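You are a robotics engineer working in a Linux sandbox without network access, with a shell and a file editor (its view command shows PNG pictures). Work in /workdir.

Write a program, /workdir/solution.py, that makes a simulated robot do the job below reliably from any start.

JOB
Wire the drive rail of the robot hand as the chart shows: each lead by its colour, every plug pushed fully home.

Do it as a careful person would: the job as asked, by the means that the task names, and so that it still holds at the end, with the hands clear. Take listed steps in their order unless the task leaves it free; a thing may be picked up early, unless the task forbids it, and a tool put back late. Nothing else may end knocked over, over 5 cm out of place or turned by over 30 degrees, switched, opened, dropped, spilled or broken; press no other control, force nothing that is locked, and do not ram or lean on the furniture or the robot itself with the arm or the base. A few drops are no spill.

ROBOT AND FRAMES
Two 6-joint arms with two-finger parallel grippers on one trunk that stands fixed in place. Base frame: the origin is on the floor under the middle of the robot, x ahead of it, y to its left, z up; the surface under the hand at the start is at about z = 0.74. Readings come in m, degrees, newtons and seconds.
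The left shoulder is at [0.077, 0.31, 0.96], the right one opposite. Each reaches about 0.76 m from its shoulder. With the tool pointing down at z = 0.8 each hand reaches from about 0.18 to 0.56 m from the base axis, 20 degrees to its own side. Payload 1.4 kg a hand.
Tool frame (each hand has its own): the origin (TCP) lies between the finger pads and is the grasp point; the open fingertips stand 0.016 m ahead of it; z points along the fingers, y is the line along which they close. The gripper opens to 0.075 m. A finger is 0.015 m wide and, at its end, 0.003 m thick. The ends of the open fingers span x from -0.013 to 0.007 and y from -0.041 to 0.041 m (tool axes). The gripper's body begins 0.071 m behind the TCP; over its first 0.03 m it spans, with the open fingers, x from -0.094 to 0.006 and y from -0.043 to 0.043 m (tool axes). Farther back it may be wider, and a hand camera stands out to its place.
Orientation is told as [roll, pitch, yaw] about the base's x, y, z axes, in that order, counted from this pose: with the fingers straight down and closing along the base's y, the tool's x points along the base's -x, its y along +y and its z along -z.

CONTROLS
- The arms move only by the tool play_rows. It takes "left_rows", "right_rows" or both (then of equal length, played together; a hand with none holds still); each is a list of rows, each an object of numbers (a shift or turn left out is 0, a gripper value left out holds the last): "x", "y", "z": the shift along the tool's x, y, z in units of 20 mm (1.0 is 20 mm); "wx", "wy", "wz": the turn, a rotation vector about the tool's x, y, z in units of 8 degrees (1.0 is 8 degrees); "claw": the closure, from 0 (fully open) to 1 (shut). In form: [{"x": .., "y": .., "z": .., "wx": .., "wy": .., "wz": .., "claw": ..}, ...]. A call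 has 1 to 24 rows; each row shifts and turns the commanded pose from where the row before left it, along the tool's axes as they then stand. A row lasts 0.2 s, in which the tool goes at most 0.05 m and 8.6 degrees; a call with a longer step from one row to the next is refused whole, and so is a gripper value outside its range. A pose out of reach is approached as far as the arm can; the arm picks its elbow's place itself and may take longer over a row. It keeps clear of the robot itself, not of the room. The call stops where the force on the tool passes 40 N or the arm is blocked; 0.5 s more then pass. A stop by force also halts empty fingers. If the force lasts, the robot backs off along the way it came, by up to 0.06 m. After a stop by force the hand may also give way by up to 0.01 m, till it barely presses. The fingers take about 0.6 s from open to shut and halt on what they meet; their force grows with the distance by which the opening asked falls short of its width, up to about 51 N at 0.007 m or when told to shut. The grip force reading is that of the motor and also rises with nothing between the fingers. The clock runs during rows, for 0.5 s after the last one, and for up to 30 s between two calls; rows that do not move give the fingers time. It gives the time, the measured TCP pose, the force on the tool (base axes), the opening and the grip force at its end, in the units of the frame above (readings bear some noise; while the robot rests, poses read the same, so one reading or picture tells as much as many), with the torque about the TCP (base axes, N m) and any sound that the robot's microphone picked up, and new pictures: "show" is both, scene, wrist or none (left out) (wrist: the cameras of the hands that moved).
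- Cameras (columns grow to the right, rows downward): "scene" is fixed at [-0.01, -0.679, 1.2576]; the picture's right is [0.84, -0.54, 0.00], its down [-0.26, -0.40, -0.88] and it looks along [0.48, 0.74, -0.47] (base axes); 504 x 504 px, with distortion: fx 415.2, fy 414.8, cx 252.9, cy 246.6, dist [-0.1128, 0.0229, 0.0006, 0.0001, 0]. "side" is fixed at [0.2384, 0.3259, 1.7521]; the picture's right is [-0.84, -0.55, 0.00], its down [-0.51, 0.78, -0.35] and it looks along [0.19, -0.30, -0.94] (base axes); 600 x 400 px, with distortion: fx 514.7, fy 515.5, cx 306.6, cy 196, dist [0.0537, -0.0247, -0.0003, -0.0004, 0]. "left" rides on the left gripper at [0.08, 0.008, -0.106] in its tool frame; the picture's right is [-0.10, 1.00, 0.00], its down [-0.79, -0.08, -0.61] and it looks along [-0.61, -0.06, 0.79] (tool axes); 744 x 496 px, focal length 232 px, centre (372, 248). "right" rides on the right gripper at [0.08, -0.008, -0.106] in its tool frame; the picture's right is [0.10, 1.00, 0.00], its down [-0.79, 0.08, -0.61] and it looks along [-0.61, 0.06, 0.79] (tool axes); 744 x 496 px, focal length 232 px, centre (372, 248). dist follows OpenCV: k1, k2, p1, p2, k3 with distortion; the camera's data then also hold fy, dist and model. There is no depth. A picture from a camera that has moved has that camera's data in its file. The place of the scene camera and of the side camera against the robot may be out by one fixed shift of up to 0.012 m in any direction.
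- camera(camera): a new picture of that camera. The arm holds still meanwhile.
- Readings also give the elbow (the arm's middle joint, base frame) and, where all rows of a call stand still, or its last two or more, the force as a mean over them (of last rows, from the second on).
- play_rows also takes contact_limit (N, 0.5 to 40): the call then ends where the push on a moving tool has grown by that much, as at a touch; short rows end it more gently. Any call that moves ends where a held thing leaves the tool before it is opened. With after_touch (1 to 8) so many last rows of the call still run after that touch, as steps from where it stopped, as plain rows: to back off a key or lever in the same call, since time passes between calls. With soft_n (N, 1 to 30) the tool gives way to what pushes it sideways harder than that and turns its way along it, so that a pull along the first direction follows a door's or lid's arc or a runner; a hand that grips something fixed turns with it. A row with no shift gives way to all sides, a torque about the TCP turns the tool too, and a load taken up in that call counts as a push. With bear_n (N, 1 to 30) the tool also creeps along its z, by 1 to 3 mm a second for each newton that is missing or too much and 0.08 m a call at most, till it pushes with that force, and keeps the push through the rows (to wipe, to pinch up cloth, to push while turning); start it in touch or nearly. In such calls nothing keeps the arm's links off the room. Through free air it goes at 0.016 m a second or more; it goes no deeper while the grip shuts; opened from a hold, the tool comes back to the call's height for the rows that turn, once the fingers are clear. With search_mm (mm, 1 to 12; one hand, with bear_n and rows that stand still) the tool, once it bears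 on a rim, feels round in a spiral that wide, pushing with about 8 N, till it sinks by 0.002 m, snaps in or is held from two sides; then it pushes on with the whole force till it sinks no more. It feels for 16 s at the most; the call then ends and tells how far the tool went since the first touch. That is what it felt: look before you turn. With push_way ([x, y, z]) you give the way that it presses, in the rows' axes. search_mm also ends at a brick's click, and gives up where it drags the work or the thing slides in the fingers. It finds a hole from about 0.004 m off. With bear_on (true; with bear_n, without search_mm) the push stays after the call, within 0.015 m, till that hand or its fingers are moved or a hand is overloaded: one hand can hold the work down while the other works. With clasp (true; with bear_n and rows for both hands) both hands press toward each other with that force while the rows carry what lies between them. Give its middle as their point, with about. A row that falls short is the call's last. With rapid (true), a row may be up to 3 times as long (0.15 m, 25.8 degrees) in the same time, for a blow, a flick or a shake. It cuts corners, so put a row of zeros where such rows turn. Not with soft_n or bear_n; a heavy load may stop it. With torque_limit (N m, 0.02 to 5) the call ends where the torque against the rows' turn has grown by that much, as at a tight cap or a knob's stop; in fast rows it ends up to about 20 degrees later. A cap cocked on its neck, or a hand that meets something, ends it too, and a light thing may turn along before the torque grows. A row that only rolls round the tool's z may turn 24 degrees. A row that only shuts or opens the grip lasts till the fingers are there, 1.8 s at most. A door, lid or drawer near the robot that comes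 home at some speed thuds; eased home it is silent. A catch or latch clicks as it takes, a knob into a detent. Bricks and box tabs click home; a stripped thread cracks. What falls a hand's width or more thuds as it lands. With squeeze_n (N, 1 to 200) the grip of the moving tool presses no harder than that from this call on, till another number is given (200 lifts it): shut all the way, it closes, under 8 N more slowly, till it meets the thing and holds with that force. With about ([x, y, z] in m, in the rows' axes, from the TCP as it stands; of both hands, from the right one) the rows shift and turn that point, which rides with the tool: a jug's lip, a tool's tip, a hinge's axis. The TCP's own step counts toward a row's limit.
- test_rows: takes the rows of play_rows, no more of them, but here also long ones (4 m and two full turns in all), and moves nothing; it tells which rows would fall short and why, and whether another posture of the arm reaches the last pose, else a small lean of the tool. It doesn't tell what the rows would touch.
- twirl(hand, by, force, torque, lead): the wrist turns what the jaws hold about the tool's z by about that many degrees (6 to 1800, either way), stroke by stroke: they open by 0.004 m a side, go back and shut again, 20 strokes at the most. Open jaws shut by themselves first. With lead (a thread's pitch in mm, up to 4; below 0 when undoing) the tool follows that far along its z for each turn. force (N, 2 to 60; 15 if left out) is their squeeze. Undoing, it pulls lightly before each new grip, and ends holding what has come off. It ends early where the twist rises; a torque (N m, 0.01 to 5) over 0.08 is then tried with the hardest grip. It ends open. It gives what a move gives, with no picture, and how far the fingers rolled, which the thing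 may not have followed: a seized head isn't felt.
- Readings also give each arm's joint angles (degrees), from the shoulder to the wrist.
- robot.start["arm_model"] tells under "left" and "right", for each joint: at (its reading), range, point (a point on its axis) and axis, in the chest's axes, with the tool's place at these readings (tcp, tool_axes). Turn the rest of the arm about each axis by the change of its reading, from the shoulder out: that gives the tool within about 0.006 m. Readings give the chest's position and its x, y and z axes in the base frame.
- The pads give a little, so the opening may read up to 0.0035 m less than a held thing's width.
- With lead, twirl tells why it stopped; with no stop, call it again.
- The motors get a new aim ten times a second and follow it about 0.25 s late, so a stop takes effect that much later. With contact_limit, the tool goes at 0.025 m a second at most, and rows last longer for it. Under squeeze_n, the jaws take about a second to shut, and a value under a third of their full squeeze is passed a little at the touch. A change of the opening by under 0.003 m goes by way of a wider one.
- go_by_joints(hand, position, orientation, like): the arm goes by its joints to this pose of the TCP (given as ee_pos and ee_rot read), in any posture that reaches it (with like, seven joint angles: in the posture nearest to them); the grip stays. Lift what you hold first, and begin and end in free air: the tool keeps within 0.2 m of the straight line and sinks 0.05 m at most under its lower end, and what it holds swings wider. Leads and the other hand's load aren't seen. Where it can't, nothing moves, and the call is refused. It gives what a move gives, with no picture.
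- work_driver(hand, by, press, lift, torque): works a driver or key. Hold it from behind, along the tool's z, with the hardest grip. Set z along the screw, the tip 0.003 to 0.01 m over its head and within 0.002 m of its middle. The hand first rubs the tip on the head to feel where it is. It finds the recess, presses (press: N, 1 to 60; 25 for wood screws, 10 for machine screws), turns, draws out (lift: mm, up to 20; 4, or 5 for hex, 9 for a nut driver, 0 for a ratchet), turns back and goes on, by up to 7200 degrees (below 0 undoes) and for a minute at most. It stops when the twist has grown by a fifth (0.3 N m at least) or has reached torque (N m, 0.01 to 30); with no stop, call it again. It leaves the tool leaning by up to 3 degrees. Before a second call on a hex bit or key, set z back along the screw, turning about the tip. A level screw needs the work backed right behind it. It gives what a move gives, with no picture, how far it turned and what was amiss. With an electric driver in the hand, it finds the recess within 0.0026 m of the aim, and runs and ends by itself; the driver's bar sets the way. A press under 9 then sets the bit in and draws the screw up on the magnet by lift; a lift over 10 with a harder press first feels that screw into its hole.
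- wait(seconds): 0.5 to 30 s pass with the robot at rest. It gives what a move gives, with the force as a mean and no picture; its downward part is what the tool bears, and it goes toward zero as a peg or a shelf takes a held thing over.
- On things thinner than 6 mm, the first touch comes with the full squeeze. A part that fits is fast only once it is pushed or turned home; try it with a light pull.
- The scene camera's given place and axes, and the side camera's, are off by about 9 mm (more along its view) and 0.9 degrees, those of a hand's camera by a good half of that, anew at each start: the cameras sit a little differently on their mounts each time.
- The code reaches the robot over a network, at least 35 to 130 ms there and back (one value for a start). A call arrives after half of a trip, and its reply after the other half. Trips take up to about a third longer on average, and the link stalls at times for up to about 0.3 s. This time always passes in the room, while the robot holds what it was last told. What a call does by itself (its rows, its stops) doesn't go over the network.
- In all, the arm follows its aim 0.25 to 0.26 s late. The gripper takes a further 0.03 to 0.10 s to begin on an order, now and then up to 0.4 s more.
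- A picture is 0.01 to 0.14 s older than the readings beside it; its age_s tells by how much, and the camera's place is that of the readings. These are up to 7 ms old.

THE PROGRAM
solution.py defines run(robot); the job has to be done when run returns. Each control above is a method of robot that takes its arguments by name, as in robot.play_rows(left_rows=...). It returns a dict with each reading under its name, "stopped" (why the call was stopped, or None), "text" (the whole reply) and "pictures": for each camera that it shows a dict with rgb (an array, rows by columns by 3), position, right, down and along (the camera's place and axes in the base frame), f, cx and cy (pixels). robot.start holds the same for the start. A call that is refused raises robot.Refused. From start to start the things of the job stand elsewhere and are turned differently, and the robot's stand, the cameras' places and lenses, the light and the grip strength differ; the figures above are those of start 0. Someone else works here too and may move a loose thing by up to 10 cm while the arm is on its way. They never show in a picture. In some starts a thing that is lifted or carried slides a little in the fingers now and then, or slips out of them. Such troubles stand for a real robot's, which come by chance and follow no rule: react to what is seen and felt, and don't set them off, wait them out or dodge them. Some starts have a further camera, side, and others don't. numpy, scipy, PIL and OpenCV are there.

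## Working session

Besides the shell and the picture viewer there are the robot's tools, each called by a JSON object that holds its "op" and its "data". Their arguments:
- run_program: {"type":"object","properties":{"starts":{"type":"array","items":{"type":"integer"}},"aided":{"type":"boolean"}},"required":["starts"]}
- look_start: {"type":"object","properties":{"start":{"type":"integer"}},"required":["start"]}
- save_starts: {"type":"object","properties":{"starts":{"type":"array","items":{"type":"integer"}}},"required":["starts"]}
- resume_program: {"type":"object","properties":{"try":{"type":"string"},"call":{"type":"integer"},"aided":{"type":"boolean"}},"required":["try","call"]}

Start 0 reads:
time_s: 0.0
left_ee_pos: [0.2698, 0.4475, 0.9922]
left_ee_rot: [0.4, 0.0, 0.2]
left_ft_force: [0.8, 0.3, -0.2]
left_ft_torque: [0.01, -0.02, 0.0]
left_grip_width: 0.075
left_grasp_force: 0.0
left_joint angles: [-30.0, 4.5, 0.0, 97.1, 78.2, 90.3, -29.8]
left_elbow: [0.095, 0.32, 1.223]
right_ee_pos: [0.2942, -0.1607, 1.0188]
right_ee_rot: [0.0, -0.4, 0.3]
right_ft_force: [-0.9, 0.7, -0.2]
right_ft_torque: [0.03, 0.03, 0.01]
right_grip_width: 0.075
right_grasp_force: 0.1
right_joint angles: [26.7, 8.8, 0.0, 86.1, 84.7, 90.2, 26.4]
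right_elbow: [0.1139, -0.2732, 1.2209]
chest position: [-0.0001, -0.0001, 0.96]
chest axes: [[1.0, 0.0, 0.0], [0.0, 1.0, 0.0], [0.0, 0.0, 1.0]]
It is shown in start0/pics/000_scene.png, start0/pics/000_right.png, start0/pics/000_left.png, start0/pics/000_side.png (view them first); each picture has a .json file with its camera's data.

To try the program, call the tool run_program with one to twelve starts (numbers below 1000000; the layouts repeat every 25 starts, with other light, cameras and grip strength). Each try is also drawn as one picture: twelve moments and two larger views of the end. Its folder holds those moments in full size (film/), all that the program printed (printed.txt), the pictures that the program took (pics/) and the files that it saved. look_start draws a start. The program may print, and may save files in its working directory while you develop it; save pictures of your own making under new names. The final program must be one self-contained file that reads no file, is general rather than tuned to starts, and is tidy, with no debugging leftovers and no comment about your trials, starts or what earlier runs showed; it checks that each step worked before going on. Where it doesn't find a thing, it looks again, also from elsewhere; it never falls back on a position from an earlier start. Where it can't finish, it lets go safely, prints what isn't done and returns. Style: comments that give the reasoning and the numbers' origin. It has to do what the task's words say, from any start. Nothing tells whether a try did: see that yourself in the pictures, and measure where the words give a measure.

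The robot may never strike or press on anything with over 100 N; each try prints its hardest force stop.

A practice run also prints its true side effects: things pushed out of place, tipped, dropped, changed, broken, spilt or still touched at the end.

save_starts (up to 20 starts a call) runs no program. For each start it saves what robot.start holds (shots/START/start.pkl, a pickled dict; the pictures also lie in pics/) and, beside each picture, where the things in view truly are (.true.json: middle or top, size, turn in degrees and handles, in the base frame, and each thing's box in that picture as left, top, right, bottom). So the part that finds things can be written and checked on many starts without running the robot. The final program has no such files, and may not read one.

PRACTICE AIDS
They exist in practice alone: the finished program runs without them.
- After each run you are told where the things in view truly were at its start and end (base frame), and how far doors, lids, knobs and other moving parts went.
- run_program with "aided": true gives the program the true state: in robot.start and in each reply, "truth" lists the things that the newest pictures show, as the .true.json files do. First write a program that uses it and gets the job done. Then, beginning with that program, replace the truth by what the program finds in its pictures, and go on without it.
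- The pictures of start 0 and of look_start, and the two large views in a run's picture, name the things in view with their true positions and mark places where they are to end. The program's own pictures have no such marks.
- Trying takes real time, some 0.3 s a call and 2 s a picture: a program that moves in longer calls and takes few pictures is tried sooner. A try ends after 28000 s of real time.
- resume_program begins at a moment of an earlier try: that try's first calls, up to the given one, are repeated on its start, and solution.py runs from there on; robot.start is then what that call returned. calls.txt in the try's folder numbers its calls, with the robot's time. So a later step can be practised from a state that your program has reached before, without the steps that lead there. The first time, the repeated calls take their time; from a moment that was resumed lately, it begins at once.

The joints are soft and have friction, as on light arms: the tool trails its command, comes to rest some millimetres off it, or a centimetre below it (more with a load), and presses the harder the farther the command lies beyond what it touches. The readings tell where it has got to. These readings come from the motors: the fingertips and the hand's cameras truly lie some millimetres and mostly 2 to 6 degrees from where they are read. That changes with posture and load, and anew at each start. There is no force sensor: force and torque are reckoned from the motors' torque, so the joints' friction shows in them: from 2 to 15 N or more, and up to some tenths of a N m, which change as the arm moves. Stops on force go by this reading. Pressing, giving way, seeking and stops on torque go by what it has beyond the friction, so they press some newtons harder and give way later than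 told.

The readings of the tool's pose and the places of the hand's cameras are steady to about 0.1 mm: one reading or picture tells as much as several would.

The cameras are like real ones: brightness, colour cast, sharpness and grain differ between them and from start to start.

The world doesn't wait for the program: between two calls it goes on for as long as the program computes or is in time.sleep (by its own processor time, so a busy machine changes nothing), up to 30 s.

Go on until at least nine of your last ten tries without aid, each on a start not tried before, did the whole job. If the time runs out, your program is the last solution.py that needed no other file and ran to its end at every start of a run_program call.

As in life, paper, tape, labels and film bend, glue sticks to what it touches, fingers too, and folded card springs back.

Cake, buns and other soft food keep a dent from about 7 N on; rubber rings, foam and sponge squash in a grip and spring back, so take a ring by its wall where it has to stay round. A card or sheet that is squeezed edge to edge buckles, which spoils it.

```bash
cd /workdir && ls -laR . | head -50 && cat start0/pics/*.json
```

```text
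.:
total 16
drwxr-xr-x  4 agent agent 4096 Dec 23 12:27 .
drwxr-xr-x 22 root  root  4096 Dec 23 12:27 ..
drwxr-xr-x  2 agent agent 4096 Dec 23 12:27 pics
drwxr-xr-x  3 agent agent 4096 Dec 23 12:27 start0

./pics:
total 8
drwxr-xr-x 2 agent agent 4096 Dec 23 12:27 .
drwxr-xr-x 4 agent agent 4096 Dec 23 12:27 ..

./start0:
total 12
drwxr-xr-x 3 agent agent 4096 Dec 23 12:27 .
drwxr-xr-x 4 agent agent 4096 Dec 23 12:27 ..
drwxr-xr-x 2 agent agent 4096 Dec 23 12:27 pics

./start0/pics:
total 1804
drwxr-xr-x 2 agent agent   4096 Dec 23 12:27 .
drwxr-xr-x 3 agent agent   4096 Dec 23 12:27 ..
-rw-r--r-- 1 agent agent    196 Jan  1  1970 000_left.json
-rw-r--r-- 1 agent agent 507131 Jan  1  1970 000_left.png
-rw-r--r-- 1 agent agent    199 Jan  1  1970 000_right.json
-rw-r--r-- 1 agent agent 538407 Jan  1  1970 000_right.png
-rw-r--r-- 1 agent agent    275 Jan  1  1970 000_scene.json
-rw-r--r-- 1 agent agent 423346 Jan  1  1970 000_scene.png
-rw-r--r-- 1 agent agent    278 Jan  1  1970 000_side.json
-rw-r--r-- 1 agent agent 347119 Jan  1  1970 000_side.png
{"position": [0.1899, 0.4551, 1.0988], "right": [0.094, 0.9955, 0.007], "down": [0.7873, -0.0787, 0.6115], "along": [0.6093, -0.052, -0.7912], "f": 231.6, "cx": 372.0, "cy": 248.0, "age_s": 0.094}{"position": [0.215, -0.1698, 1.1235], "right": [-0.1025, 0.9948, -0.0006], "down": [0.7824, 0.0809, 0.6175], "along": [0.6143, 0.0629, -0.7865], "f": 231.6, "cx": 372.0, "cy": 248.0, "age_s": 0.093}{"position": [-0.01, -0.679, 1.2576], "right": [0.8394, -0.5435, 0.0], "down": [-0.2576, -0.3978, -0.8806], "along": [0.4786, 0.7392, -0.4739], "f": 415.2, "cx": 252.9, "cy": 246.6, "fy": 414.8, "dist": [-0.1128, 0.0229, 0.0006, 0.0001, 0], "model": "radial", "age_s": 0.102}{"position": [0.2384, 0.3259, 1.7521], "right": [-0.8382, -0.5454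, 0.0], "down": [-0.5099, 0.7837, -0.3547], "along": [0.1934, -0.2973, -0.935], "f": 514.7, "cx": 306.6, "cy": 196.0, "fy": 515.5, "dist": [0.0537, -0.0247, -0.0003, -0.0004, 0], "model": "radial", "age_s": 0.109}
```

View /workdir/start0/pics/000_scene.png

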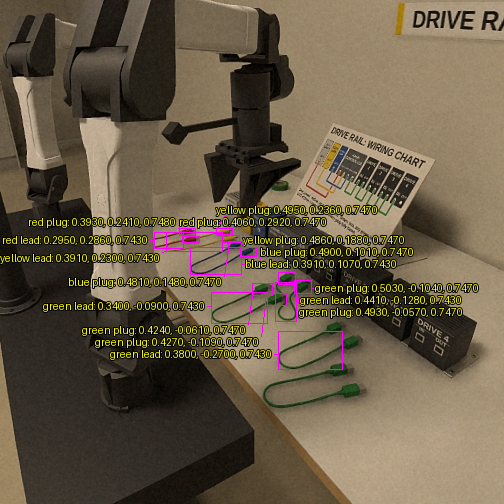

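View /workdir/start0/pics/000_right.png

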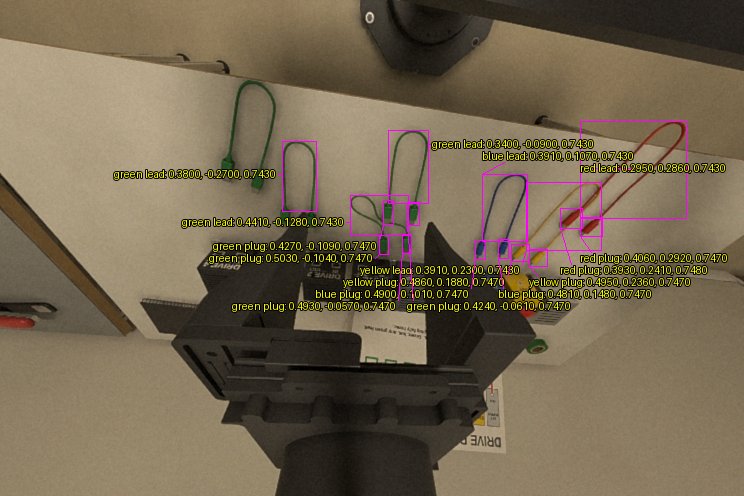

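View /workdir/start0/pics/000_left.png

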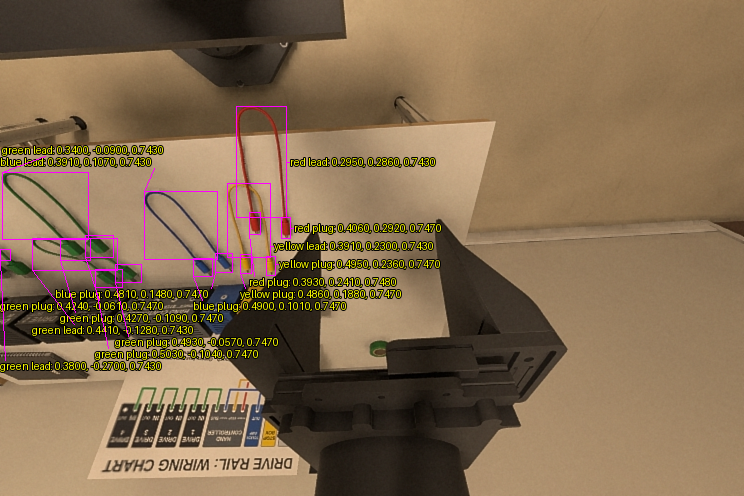

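View /workdir/start0/pics/000_side.png

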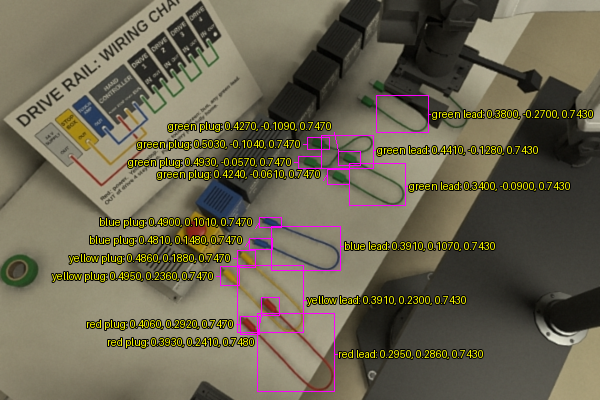

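{"op": "save_starts", "data": {"starts": [0,1,2,3,4,5,6,7,8,9,10,11,12]}}

```text
shots/0: start.pkl, pics/000_scene.true.json, pics/000_right.true.json, pics/000_left.true.json, pics/000_side.true.json
shots/1: start.pkl, pics/000_scene.true.json, pics/000_right.true.json, pics/000_left.true.json, pics/000_side.true.json
shots/2: start.pkl, pics/000_scene.true.json, pics/000_right.true.json, pics/000_left.true.json, pics/000_side.true.json
shots/3: start.pkl, pics/000_scene.true.json, pics/000_right.true.json, pics/000_left.true.json, pics/000_side.true.json
shots/4: start.pkl, pics/000_scene.true.json, pics/000_right.true.json, pics/000_left.true.json, pics/000_side.true.json
shots/5: start.pkl, pics/000_scene.true.json, pics/000_right.true.json, pics/000_left.true.json, pics/000_side.true.json
shots/6: start.pkl, pics/000_scene.true.json, pics/000_right.true.json, pics/000_left.true.json, pics/000_side.true.json
shots/7: start.pkl, pics/000_scene.true.json, pics/000_right.true.json, pics/000_left.true.json, pics/000_side.true.json
shots/8: start.pkl, pics/000_scene.true.json, pics/000_right.true.json, pics/000_left.true.json, pics/000_side.true.json
shots/9: start.pkl, pics/000_scene.true.json, pics/000_right.true.json, pics/000_left.true.json, pics/000_side.true.json
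shots/10: start.pkl, pics/000_scene.true.json, pics/000_right.true.json, pics/000_left.true.json, pics/000_side.true.json
shots/11: start.pkl, pics/000_scene.true.json, pics/000_right.true.json, pics/000_left.true.json, pics/000_side.true.json
shots/12: start.pkl, pics/000_scene.true.json, pics/000_right.true.json, pics/000_left.true.json, pics/000_side.true.json
```

```bash
cd /workdir && nproc && free -g && python3 -c "import sys,numpy,scipy,cv2,PIL;print(sys.version,numpy.__version__,scipy.__version__,cv2.__version__,PIL.__version__)"; pip list 2>/dev/null | head -50
```

```text
2
               total        used        free      shared  buff/cache   available
Mem:               3           0           3           0           0           3
Swap:              0           0           0
3.13.15 (main, Aug  5 2026, 12:25:43) [GCC 15.3.0] 2.3.5 1.16.1 4.12.0 12.3.0
```

```bash
cd /workdir && ls shots/0/pics && python3 -c "
import pickle,json,pprint
s=pickle.load(open('shots/0/start.pkl','rb'))
for k,v in s.items():
    if k=='pictures':
        for c,p in v.items(): print(c,{a:(b if a!='rgb' else b.shape) for a,b in p.items()})
    else: print(k,':',v)
print(open('shots/0/pics/000_side.true.json').read())
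print(open('shots/0/pics/000_scene.true.json').read())
"
```

```text
000_left.json
000_left.png
000_left.true.json
000_right.json
000_right.png
000_right.true.json
000_scene.json
000_scene.png
000_scene.true.json
000_side.json
000_side.png
000_side.true.json
stopped : None
text : time_s: 0.0
left_ee_pos: [0.2698, 0.4475, 0.9922]
left_ee_rot: [0.4, 0.0, 0.2]
left_ft_force: [0.8, 0.3, -0.2]
left_ft_torque: [0.01, -0.02, 0.0]
left_grip_width: 0.075
left_grasp_force: 0.0
left_joint angles: [-30.0, 4.5, 0.0, 97.1, 78.2, 90.3, -29.8]
left_elbow: [0.095, 0.32, 1.223]
right_ee_pos: [0.2942, -0.1607, 1.0188]
right_ee_rot: [0.0, -0.4, 0.3]
right_ft_force: [-0.9, 0.7, -0.2]
right_ft_torque: [0.03, 0.03, 0.01]
right_grip_width: 0.075
right_grasp_force: 0.1
right_joint angles: [26.7, 8.8, 0.0, 86.1, 84.7, 90.2, 26.4]
right_elbow: [0.1139, -0.2732, 1.2209]
chest position: [-0.0001, -0.0001, 0.96]
chest axes: [[1.0, 0.0, 0.0], [0.0, 1.0, 0.0], [0.0, 0.0, 1.0]]
time_s : 0.0
left_ee_pos : [0.2698, 0.4475, 0.9922]
left_ee_rot : [0.4, 0.0, 0.2]
left_ft_force : [0.8, 0.3, -0.2]
left_ft_torque : [0.01, -0.02, 0.0]
left_grip_width : 0.075
left_grasp_force : 0.0
left_joint angles : [-30.0, 4.5, 0.0, 97.1, 78.2, 90.3, -29.8]
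left_elbow : [0.095, 0.32, 1.223]
right_ee_pos : [0.2942, -0.1607, 1.0188]
right_ee_rot : [0.0, -0.4, 0.3]
right_ft_force : [-0.9, 0.7, -0.2]
right_ft_torque : [0.03, 0.03, 0.01]
right_grip_width : 0.075
right_grasp_force : 0.1
right_joint angles : [26.7, 8.8, 0.0, 86.1, 84.7, 90.2, 26.4]
right_elbow : [0.1139, -0.2732, 1.2209]
chest position : [-0.0001, -0.0001, 0.96]
chest axes : [[1.0, 0.0, 0.0], [0.0, 1.0, 0.0], [0.0, 0.0, 1.0]]
scene {'position': array([-0.01  , -0.679 ,  1.2576]), 'right': array([ 0.8394, -0.5435,  0.    ]), 'down': array([-0.2576, -0.3978, -0.8806]), 'along': array([ 0.4786,  0.7392, -0.4739]), 'f': 415.2, 'cx': 252.9, 'cy': 246.6, 'fy': 414.8, 'dist': array([-1.128e-01,  2.290e-02,  6.000e-04,  1.000e-04,  0.000e+00]), 'model': 'radial', 'age_s': 0.102, 'rgb': (504, 504, 3)}
right {'position': array([ 0.215 , -0.1698,  1.1235]), 'right': array([-1.025e-01,  9.948e-01, -6.000e-04]), 'down': array([0.7824, 0.0809, 0.6175]), 'along': array([ 0.6143,  0.0629, -0.7865]), 'f': 231.6, 'cx': 372.0, 'cy': 248.0, 'age_s': 0.093, 'rgb': (496, 744, 3)}
left {'position': array([0.1899, 0.4551, 1.0988]), 'right': array([0.094 , 0.9955, 0.007 ]), 'down': array([ 0.7873, -0.0787,  0.6115]), 'along': array([ 0.6093, -0.052 , -0.7912]), 'f': 231.6, 'cx': 372.0, 'cy': 248.0, 'age_s': 0.094, 'rgb': (496, 744, 3)}
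side {'position': array([0.2384, 0.3259, 1.7521]), 'right': array([-0.8382, -0.5454,  0.    ]), 'down': array([-0.5099,  0.7837, -0.3547]), 'along': array([ 0.1934, -0.2973, -0.935 ]), 'f': 514.7, 'cx': 306.6, 'cy': 196.0, 'fy': 515.5, 'dist': array([ 0.0537, -0.0247, -0.0003, -0.0004,  0.    ]), 'model': 'radial', 'age_s': 0.109, 'rgb': (400, 600, 3)}
arm_model : {'left': {'at': [-30.05, 4.5, 0.0, 97.14, 78.16, 90.33, -29.82], 'range': [[-148.0, 173.0], [-88.0, 118.0], [0.0, 0.0], [2.0, 175.0], [-88.0, 88.0], [2.0, 178.0], [-118.0, 118.0]], 'point': [[0.06, 0.3, -0.0409], [0.0773, 0.31, 0.0], [0.0773, 0.31, 0.0], [0.0952, 0.3204, 0.2632], [0.3134, 0.4466, 0.2725], [0.3478, 0.4665, 0.1987], [0.3137, 0.447, 0.1632]], 'axis': [[0.0, 0.0, -1.0], [-0.5008, 0.8656, 0.0], [0.0, 0.0, 0.0], [-0.5008, 0.8656, 0.0], [-0.5008, 0.8656, 0.0], [0.8656, 0.5008, 0.0036], [-0.0003, -0.0067, 1.0]], 'slides': [False, False, False, False, False, False, False], 'tcp': [0.2697, 0.4477, 0.0322], 'tool_axes': [[-1.0, -0.0041, -0.0003], [-0.0041, 1.0, 0.0067], [0.0003, 0.0067, -1.0]]}, 'right': {'at': [26.73, 8.82, 0.0, 86.14, 84.68, 90.22, 26.4], 'range': [[-148.0, 173.0], [-88.0, 118.0], [0.0, 0.0], [2.0, 175.0], [-88.0, 88.0], [2.0, 178.0], [-118.0, 118.0]], 'point': [[0.06, -0.3, -0.0409], [0.0779, -0.291, 0.0], [0.0779, -0.291, 0.0], [0.114, -0.2728, 0.2609], [0.3366, -0.1607, 0.2995], [0.3723, -0.1427, 0.2258], [0.3373, -0.1605, 0.1902]], 'axis': [[0.0, 0.0, 1.0], [-0.4498, 0.8931, 0.0], [0.0, 0.0, 0.0], [-0.4498, 0.8931, 0.0], [-0.4498, 0.8931, 0.0], [-0.8931, -0.4498, -0.0065], [0.0075, -0.0004, -1.0]], 'slides': [False, False, False, False, False, False, False], 'tcp': [0.2943, -0.1608, 0.0589], 'tool_axes': [[-1.0, -0.0057, -0.0075], [-0.0057, 1.0, -0.0005], [0.0075, -0.0004, -1.0]]}}
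{"time_s": 0.0, "things": [{"name": "red lead", "centre": [0.295, 0.286, 0.743], "corners": [[0.225, 0.281, 0.74], [0.373, 0.245, 0.748], [0.385, 0.296, 0.747], [0.231, 0.315, 0.741]], "top_z": 0.748, "box": [257, 313, 334, 391]}, {"name": "red plug", "centre": [0.406, 0.292, 0.747], "size": [0.014, 0.014, 0.046], "yaw": -100.0, "tilt": 90, "foot_top_z": [0.74, 0.754], "box": [240, 316, 259, 334]}, {"name": "red plug", "centre": [0.393, 0.241, 0.748], "size": [0.014, 0.014, 0.046], "yaw": -101.0, "tilt": 88, "foot_top_z": [0.739, 0.756], "box": [261, 297, 279, 315]}, {"name": "yellow lead", "centre": [0.391, 0.23, 0.743], "corners": [[0.327, 0.226, 0.742], [0.464, 0.193, 0.747], [0.472, 0.24, 0.747], [0.336, 0.26, 0.742]], "top_z": 0.747, "box": [237, 265, 303, 332]}, {"name": "yellow plug", "centre": [0.495, 0.236, 0.747], "size": [0.014, 0.014, 0.05], "yaw": -100.0, "tilt": 90, "foot_top_z": [0.74, 0.754], "box": [220, 266, 239, 285]}, {"name": "yellow plug", "centre": [0.486, 0.188, 0.747], "size": [0.014, 0.014, 0.05], "yaw": -100.0, "tilt": 90, "foot_top_z": [0.74, 0.754], "box": [237, 250, 255, 267]}, {"name": "blue lead", "centre": [0.391, 0.107, 0.743], "corners": [[0.331, 0.112, 0.742], [0.341, 0.078, 0.742], [0.467, 0.097, 0.747], [0.458, 0.144, 0.747]], "top_z": 0.747, "box": [271, 226, 340, 270]}, {"name": "blue plug", "centre": [0.481, 0.148, 0.747], "size": [0.014, 0.014, 0.05], "yaw": -79.0, "tilt": 90, "foot_top_z": [0.74, 0.754], "box": [249, 238, 272, 249]}, {"name": "blue plug", "centre": [0.49, 0.101, 0.747], "size": [0.014, 0.014, 0.05], "yaw": -79.0, "tilt": 90, "foot_top_z": [0.74, 0.754], "box": [259, 217, 281, 227]}, {"name": "green lead", "centre": [0.34, -0.09, 0.743], "corners": [[0.293, -0.075, 0.742], [0.295, -0.11, 0.742], [0.404, -0.111, 0.747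], [0.401, -0.063, 0.747]], "top_z": 0.747, "box": [349, 163, 405, 205]}, {"name": "green plug", "centre": [0.424, -0.061, 0.747], "size": [0.016, 0.014, 0.049], "yaw": -87.0, "tilt": 90, "foot_top_z": [0.74, 0.754], "box": [327, 169, 349, 184]}, {"name": "green plug", "centre": [0.427, -0.109, 0.747], "size": [0.016, 0.014, 0.049], "yaw": -87.0, "tilt": 90, "foot_top_z": [0.74, 0.754], "box": [338, 151, 360, 165]}, {"name": "green lead", "centre": [0.441, -0.128, 0.743], "corners": [[0.403, -0.163, 0.742], [0.424, -0.178, 0.742], [0.471, -0.061, 0.747], [0.467, -0.062, 0.747]], "top_z": 0.747, "box": [321, 135, 373, 168]}, {"name": "green plug", "centre": [0.493, -0.057, 0.747], "size": [0.016, 0.014, 0.049], "yaw": -78.0, "tilt": 90, "foot_top_z": [0.74, 0.754], "box": [298, 156, 321, 168]}, {"name": "green plug", "centre": [0.503, -0.104, 0.747], "size": [0.016, 0.014, 0.049], "yaw": -78.0, "tilt": 90, "foot_top_z": [0.74, 0.754], "box": [307, 137, 329, 149]}, {"name": "green lead", "centre": [0.38, -0.27, 0.743], "corners": [[0.333, -0.285, 0.742], [0.441, -0.298, 0.747], [0.444, -0.25, 0.747], [0.335, -0.25, 0.742]], "top_z": 0.747, "box": [376, 95, 428, 132]}]}
{"time_s": 0.0, "things": [{"name": "red lead", "centre": [0.295, 0.286, 0.743], "corners": [[0.225, 0.281, 0.74], [0.373, 0.245, 0.748], [0.385, 0.296, 0.747], [0.231, 0.315, 0.741]], "top_z": 0.748, "box": [154, 232, 183, 248]}, {"name": "red plug", "centre": [0.406, 0.292, 0.747], "size": [0.014, 0.014, 0.046], "yaw": -100.0, "tilt": 90, "foot_top_z": [0.74, 0.754], "box": [179, 228, 195, 235]}, {"name": "red plug", "centre": [0.393, 0.241, 0.748], "size": [0.014, 0.014, 0.046], "yaw": -101.0, "tilt": 88, "foot_top_z": [0.739, 0.756], "box": [182, 236, 199, 242]}, {"name": "yellow lead", "centre": [0.391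, 0.23, 0.743], "corners": [[0.327, 0.226, 0.742], [0.464, 0.193, 0.747], [0.472, 0.24, 0.747], [0.336, 0.26, 0.742]], "top_z": 0.747, "box": [166, 232, 222, 251]}, {"name": "yellow plug", "centre": [0.495, 0.236, 0.747], "size": [0.014, 0.014, 0.05], "yaw": -100.0, "tilt": 90, "foot_top_z": [0.74, 0.754], "box": [216, 228, 232, 234]}, {"name": "yellow plug", "centre": [0.486, 0.188, 0.747], "size": [0.014, 0.014, 0.05], "yaw": -100.0, "tilt": 90, "foot_top_z": [0.74, 0.754], "box": [222, 235, 239, 242]}, {"name": "blue lead", "centre": [0.391, 0.107, 0.743], "corners": [[0.331, 0.112, 0.742], [0.341, 0.078, 0.742], [0.467, 0.097, 0.747], [0.458, 0.144, 0.747]], "top_z": 0.747, "box": [190, 247, 241, 274]}, {"name": "blue plug", "centre": [0.481, 0.148, 0.747], "size": [0.014, 0.014, 0.05], "yaw": -79.0, "tilt": 90, "foot_top_z": [0.74, 0.754], "box": [228, 241, 243, 249]}, {"name": "blue plug", "centre": [0.49, 0.101, 0.747], "size": [0.014, 0.014, 0.05], "yaw": -79.0, "tilt": 90, "foot_top_z": [0.74, 0.754], "box": [240, 247, 256, 256]}, {"name": "green lead", "centre": [0.34, -0.09, 0.743], "corners": [[0.293, -0.075, 0.742], [0.295, -0.11, 0.742], [0.404, -0.111, 0.747], [0.401, -0.063, 0.747]], "top_z": 0.747, "box": [211, 292, 267, 323]}, {"name": "green plug", "centre": [0.424, -0.061, 0.747], "size": [0.016, 0.014, 0.049], "yaw": -87.0, "tilt": 90, "foot_top_z": [0.74, 0.754], "box": [252, 283, 272, 295]}, {"name": "green plug", "centre": [0.427, -0.109, 0.747], "size": [0.016, 0.014, 0.049], "yaw": -87.0, "tilt": 90, "foot_top_z": [0.74, 0.754], "box": [265, 293, 286, 305]}, {"name": "green lead", "centre": [0.441, -0.128, 0.743], "corners": [[0.403, -0.163, 0.742], [0.424, -0.178, 0.742], [0.471, -0.061, 0.747], [0.467, -0.062, 0.747]], "top_z": 0.747, "box": [275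, 282, 296, 321]}, {"name": "green plug", "centre": [0.493, -0.057, 0.747], "size": [0.016, 0.014, 0.049], "yaw": -78.0, "tilt": 90, "foot_top_z": [0.74, 0.754], "box": [278, 272, 295, 284]}, {"name": "green plug", "centre": [0.503, -0.104, 0.747], "size": [0.016, 0.014, 0.049], "yaw": -78.0, "tilt": 90, "foot_top_z": [0.74, 0.754], "box": [294, 280, 311, 293]}, {"name": "green lead", "centre": [0.38, -0.27, 0.743], "corners": [[0.333, -0.285, 0.742], [0.441, -0.298, 0.747], [0.444, -0.25, 0.747], [0.335, -0.25, 0.742]], "top_z": 0.747, "box": [278, 331, 342, 369]}]}
```

```bash
cd /workdir && mkdir -p v && cat > up.py <<'E'
import sys,cv2
# up.py in out scale [x0 y0 x1 y1] [rot]
a=sys.argv
im=cv2.imread(a[1]); s=float(a[3])
if len(a)>=8:
    x0,y0,x1,y1=map(int,a[4:8]); im=im[y0:y1,x0:x1]
im=cv2.resize(im,None,fx=s,fy=s,interpolation=cv2.INTER_CUBIC)
if a[-1]=='rot': im=im[::-1,::-1]
cv2.imwrite(a[2],im)
E
python3 up.py shots/0/pics/000_side.png v/a.png 2.5; python3 up.py shots/0/pics/000_scene.png v/b.png 4 150 100 504 420; python3 up.py shots/0/pics/000_left.png v/c.png 2 rot
```

```text
(no output)
```

View /workdir/v/a.png

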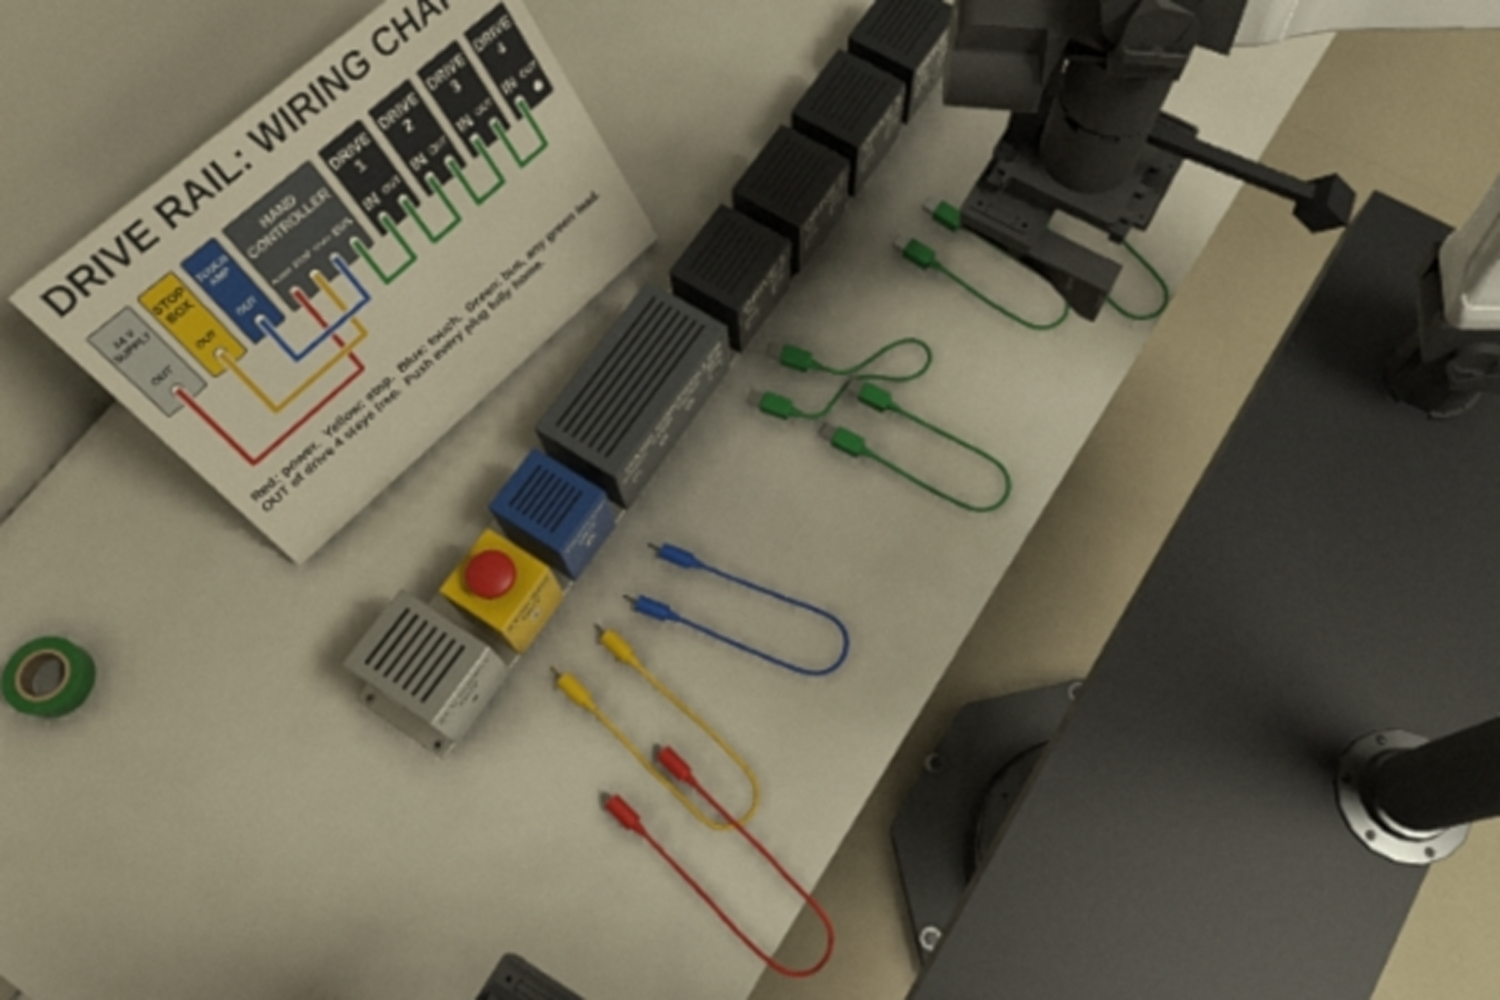

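View /workdir/v/b.png

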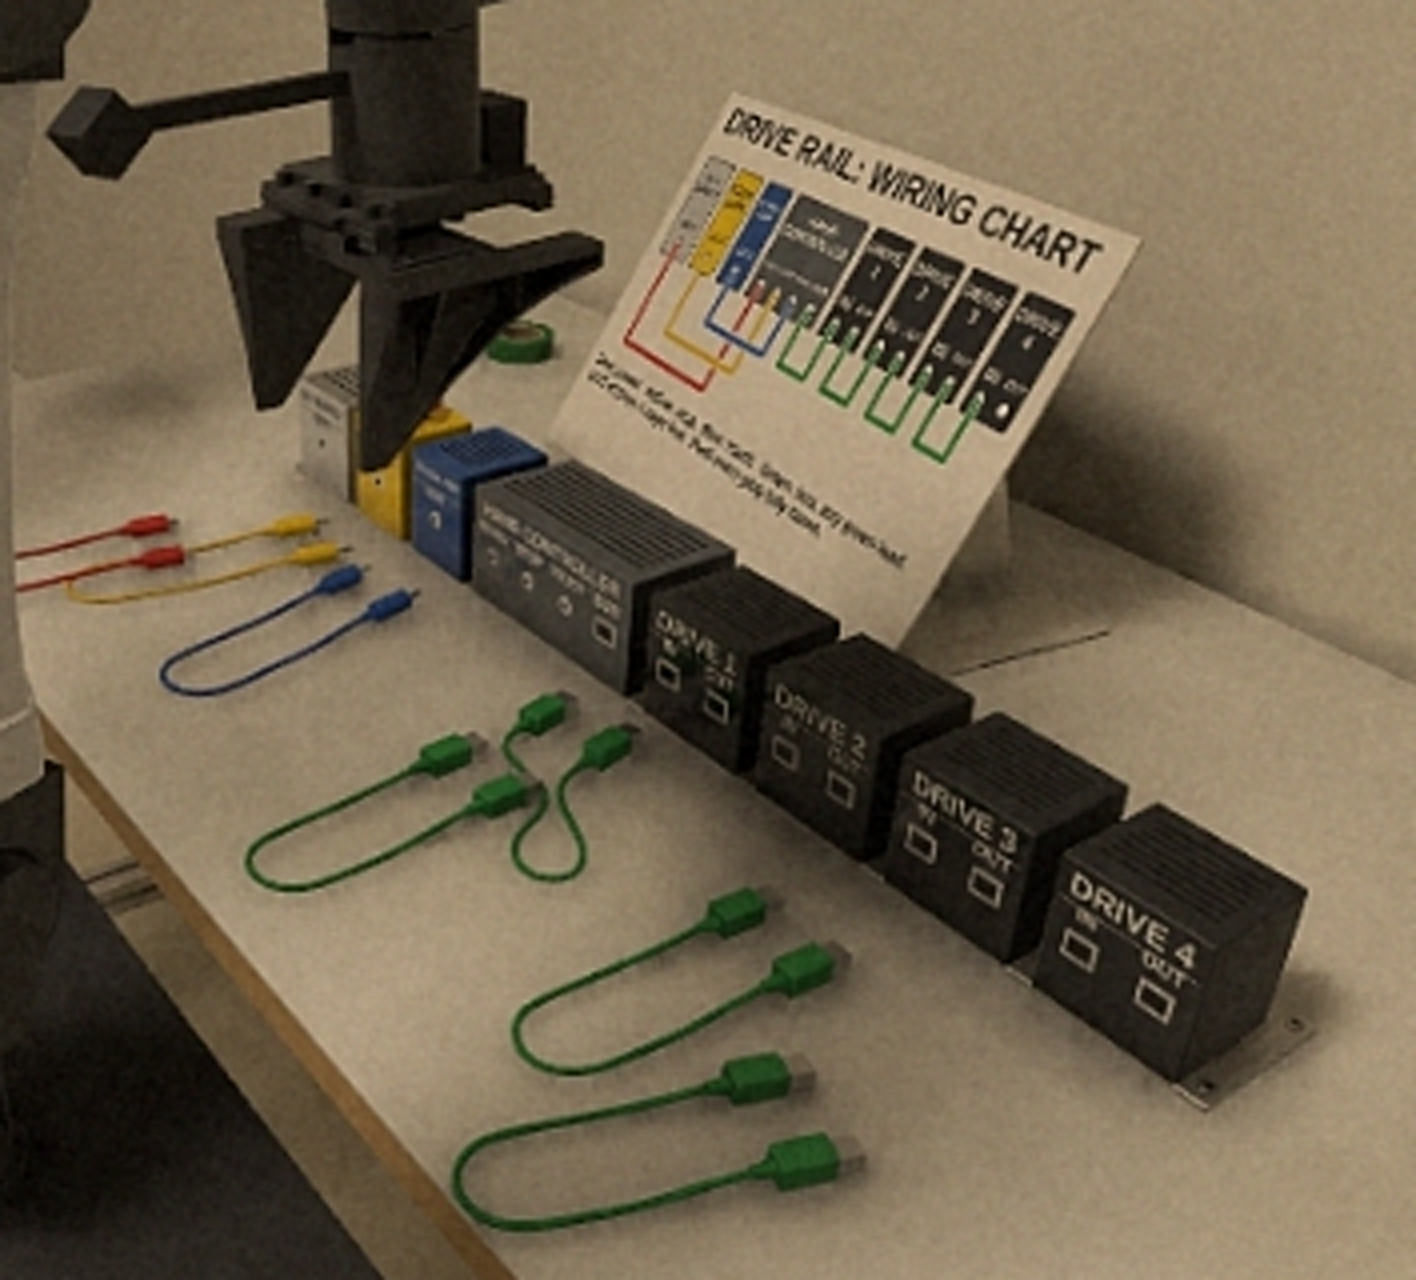

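View /workdir/v/c.png

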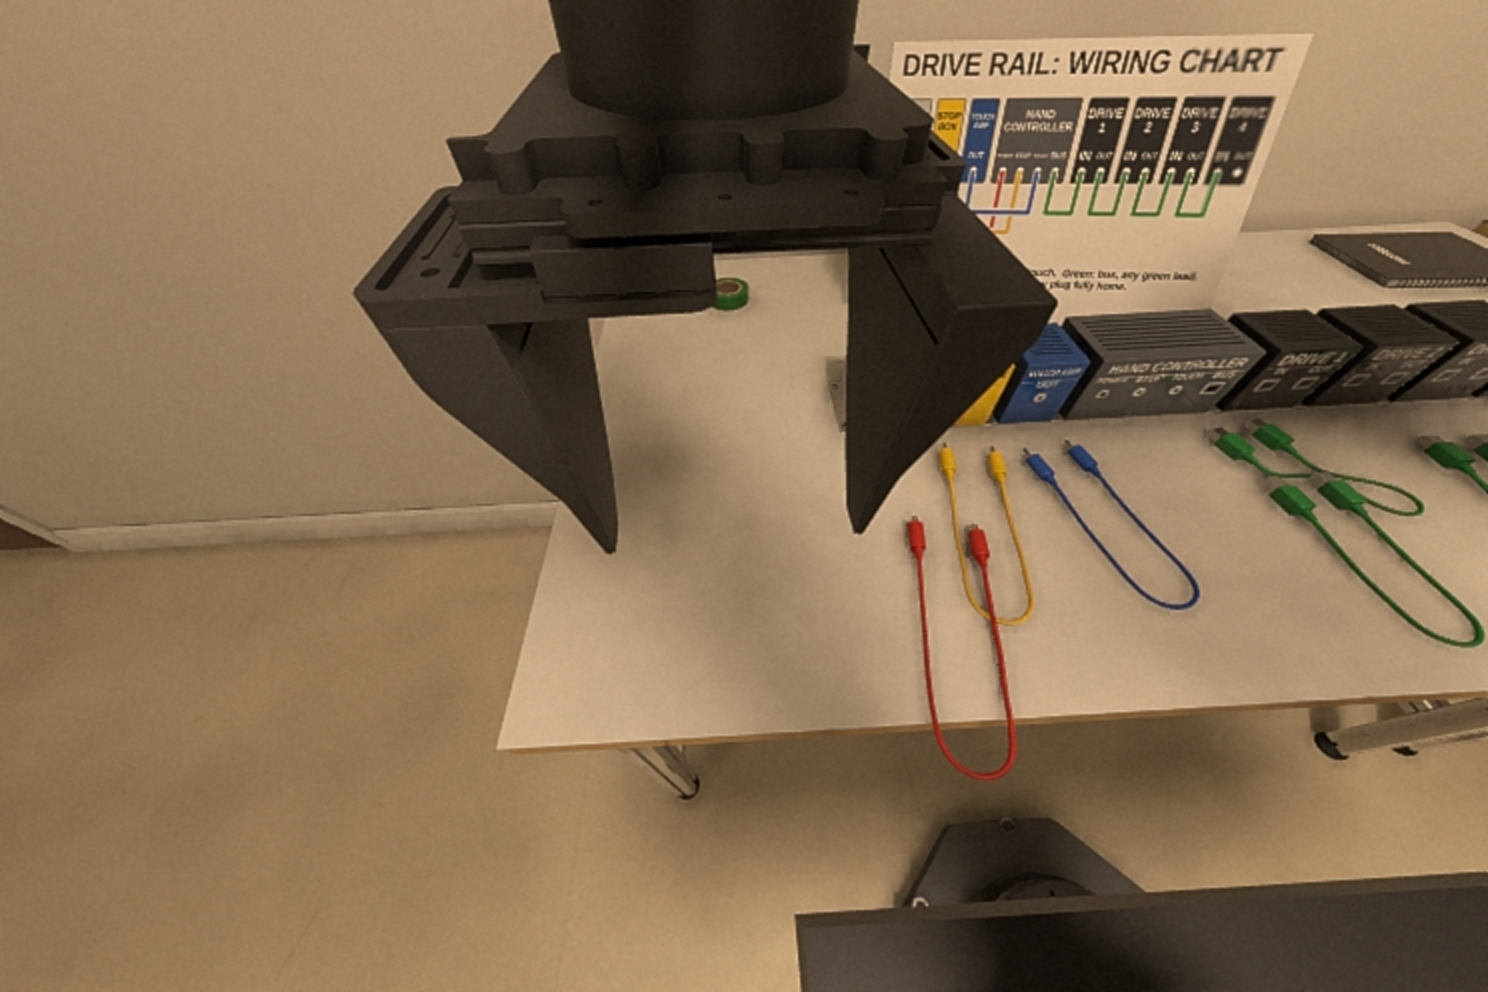

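{"op": "save_starts", "data": {"starts": [13,14,15,16,17,18,19,20,21,22,23,24]}}

```text
shots/13: start.pkl, pics/000_scene.true.json, pics/000_right.true.json, pics/000_left.true.json, pics/000_side.true.json
shots/14: start.pkl, pics/000_scene.true.json, pics/000_right.true.json, pics/000_left.true.json, pics/000_side.true.json
shots/15: start.pkl, pics/000_scene.true.json, pics/000_right.true.json, pics/000_left.true.json, pics/000_side.true.json
shots/16: start.pkl, pics/000_scene.true.json, pics/000_right.true.json, pics/000_left.true.json, pics/000_side.true.json
shots/17: start.pkl, pics/000_scene.true.json, pics/000_right.true.json, pics/000_left.true.json, pics/000_side.true.json
shots/18: start.pkl, pics/000_scene.true.json, pics/000_right.true.json, pics/000_left.true.json, pics/000_side.true.json
shots/19: start.pkl, pics/000_scene.true.json, pics/000_right.true.json, pics/000_left.true.json, pics/000_side.true.json
shots/20: start.pkl, pics/000_scene.true.json, pics/000_right.true.json, pics/000_left.true.json, pics/000_side.true.json
shots/21: start.pkl, pics/000_scene.true.json, pics/000_right.true.json, pics/000_left.true.json, pics/000_side.true.json
shots/22: start.pkl, pics/000_scene.true.json, pics/000_right.true.json, pics/000_left.true.json, pics/000_side.true.json
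shots/23: start.pkl, pics/000_scene.true.json, pics/000_right.true.json, pics/000_left.true.json, pics/000_side.true.json
shots/24: start.pkl, pics/000_scene.true.json, pics/000_right.true.json, pics/000_left.true.json, pics/000_side.true.json
```

```bash
cd /workdir && python3 -c "
import cv2,numpy as np
ims=[]
for s in range(1,13):
    im=cv2.imread(f'shots/{s}/pics/000_scene.png')[100:504,100:504]
    cv2.putText(im,str(s),(5,25),0,1,(0,0,255),2)
    ims.append(im)
cv2.imwrite('v/a.png',np.vstack([np.hstack(ims[i:i+4]) for i in range(0,12,4)]))
ims=[]
for s in range(1,13):
    im=cv2.imread(f'shots/{s}/pics/000_left.png')[::-1,::-1][0:400,250:744].copy()
    cv2.putText(im,str(s),(5,25),0,1,(0,0,255),2)
    ims.append(im)
cv2.imwrite('v/b.png',np.vstack([np.hstack(ims[i:i+4]) for i in range(0,12,4)]))
"
```

```text
(no output)
```

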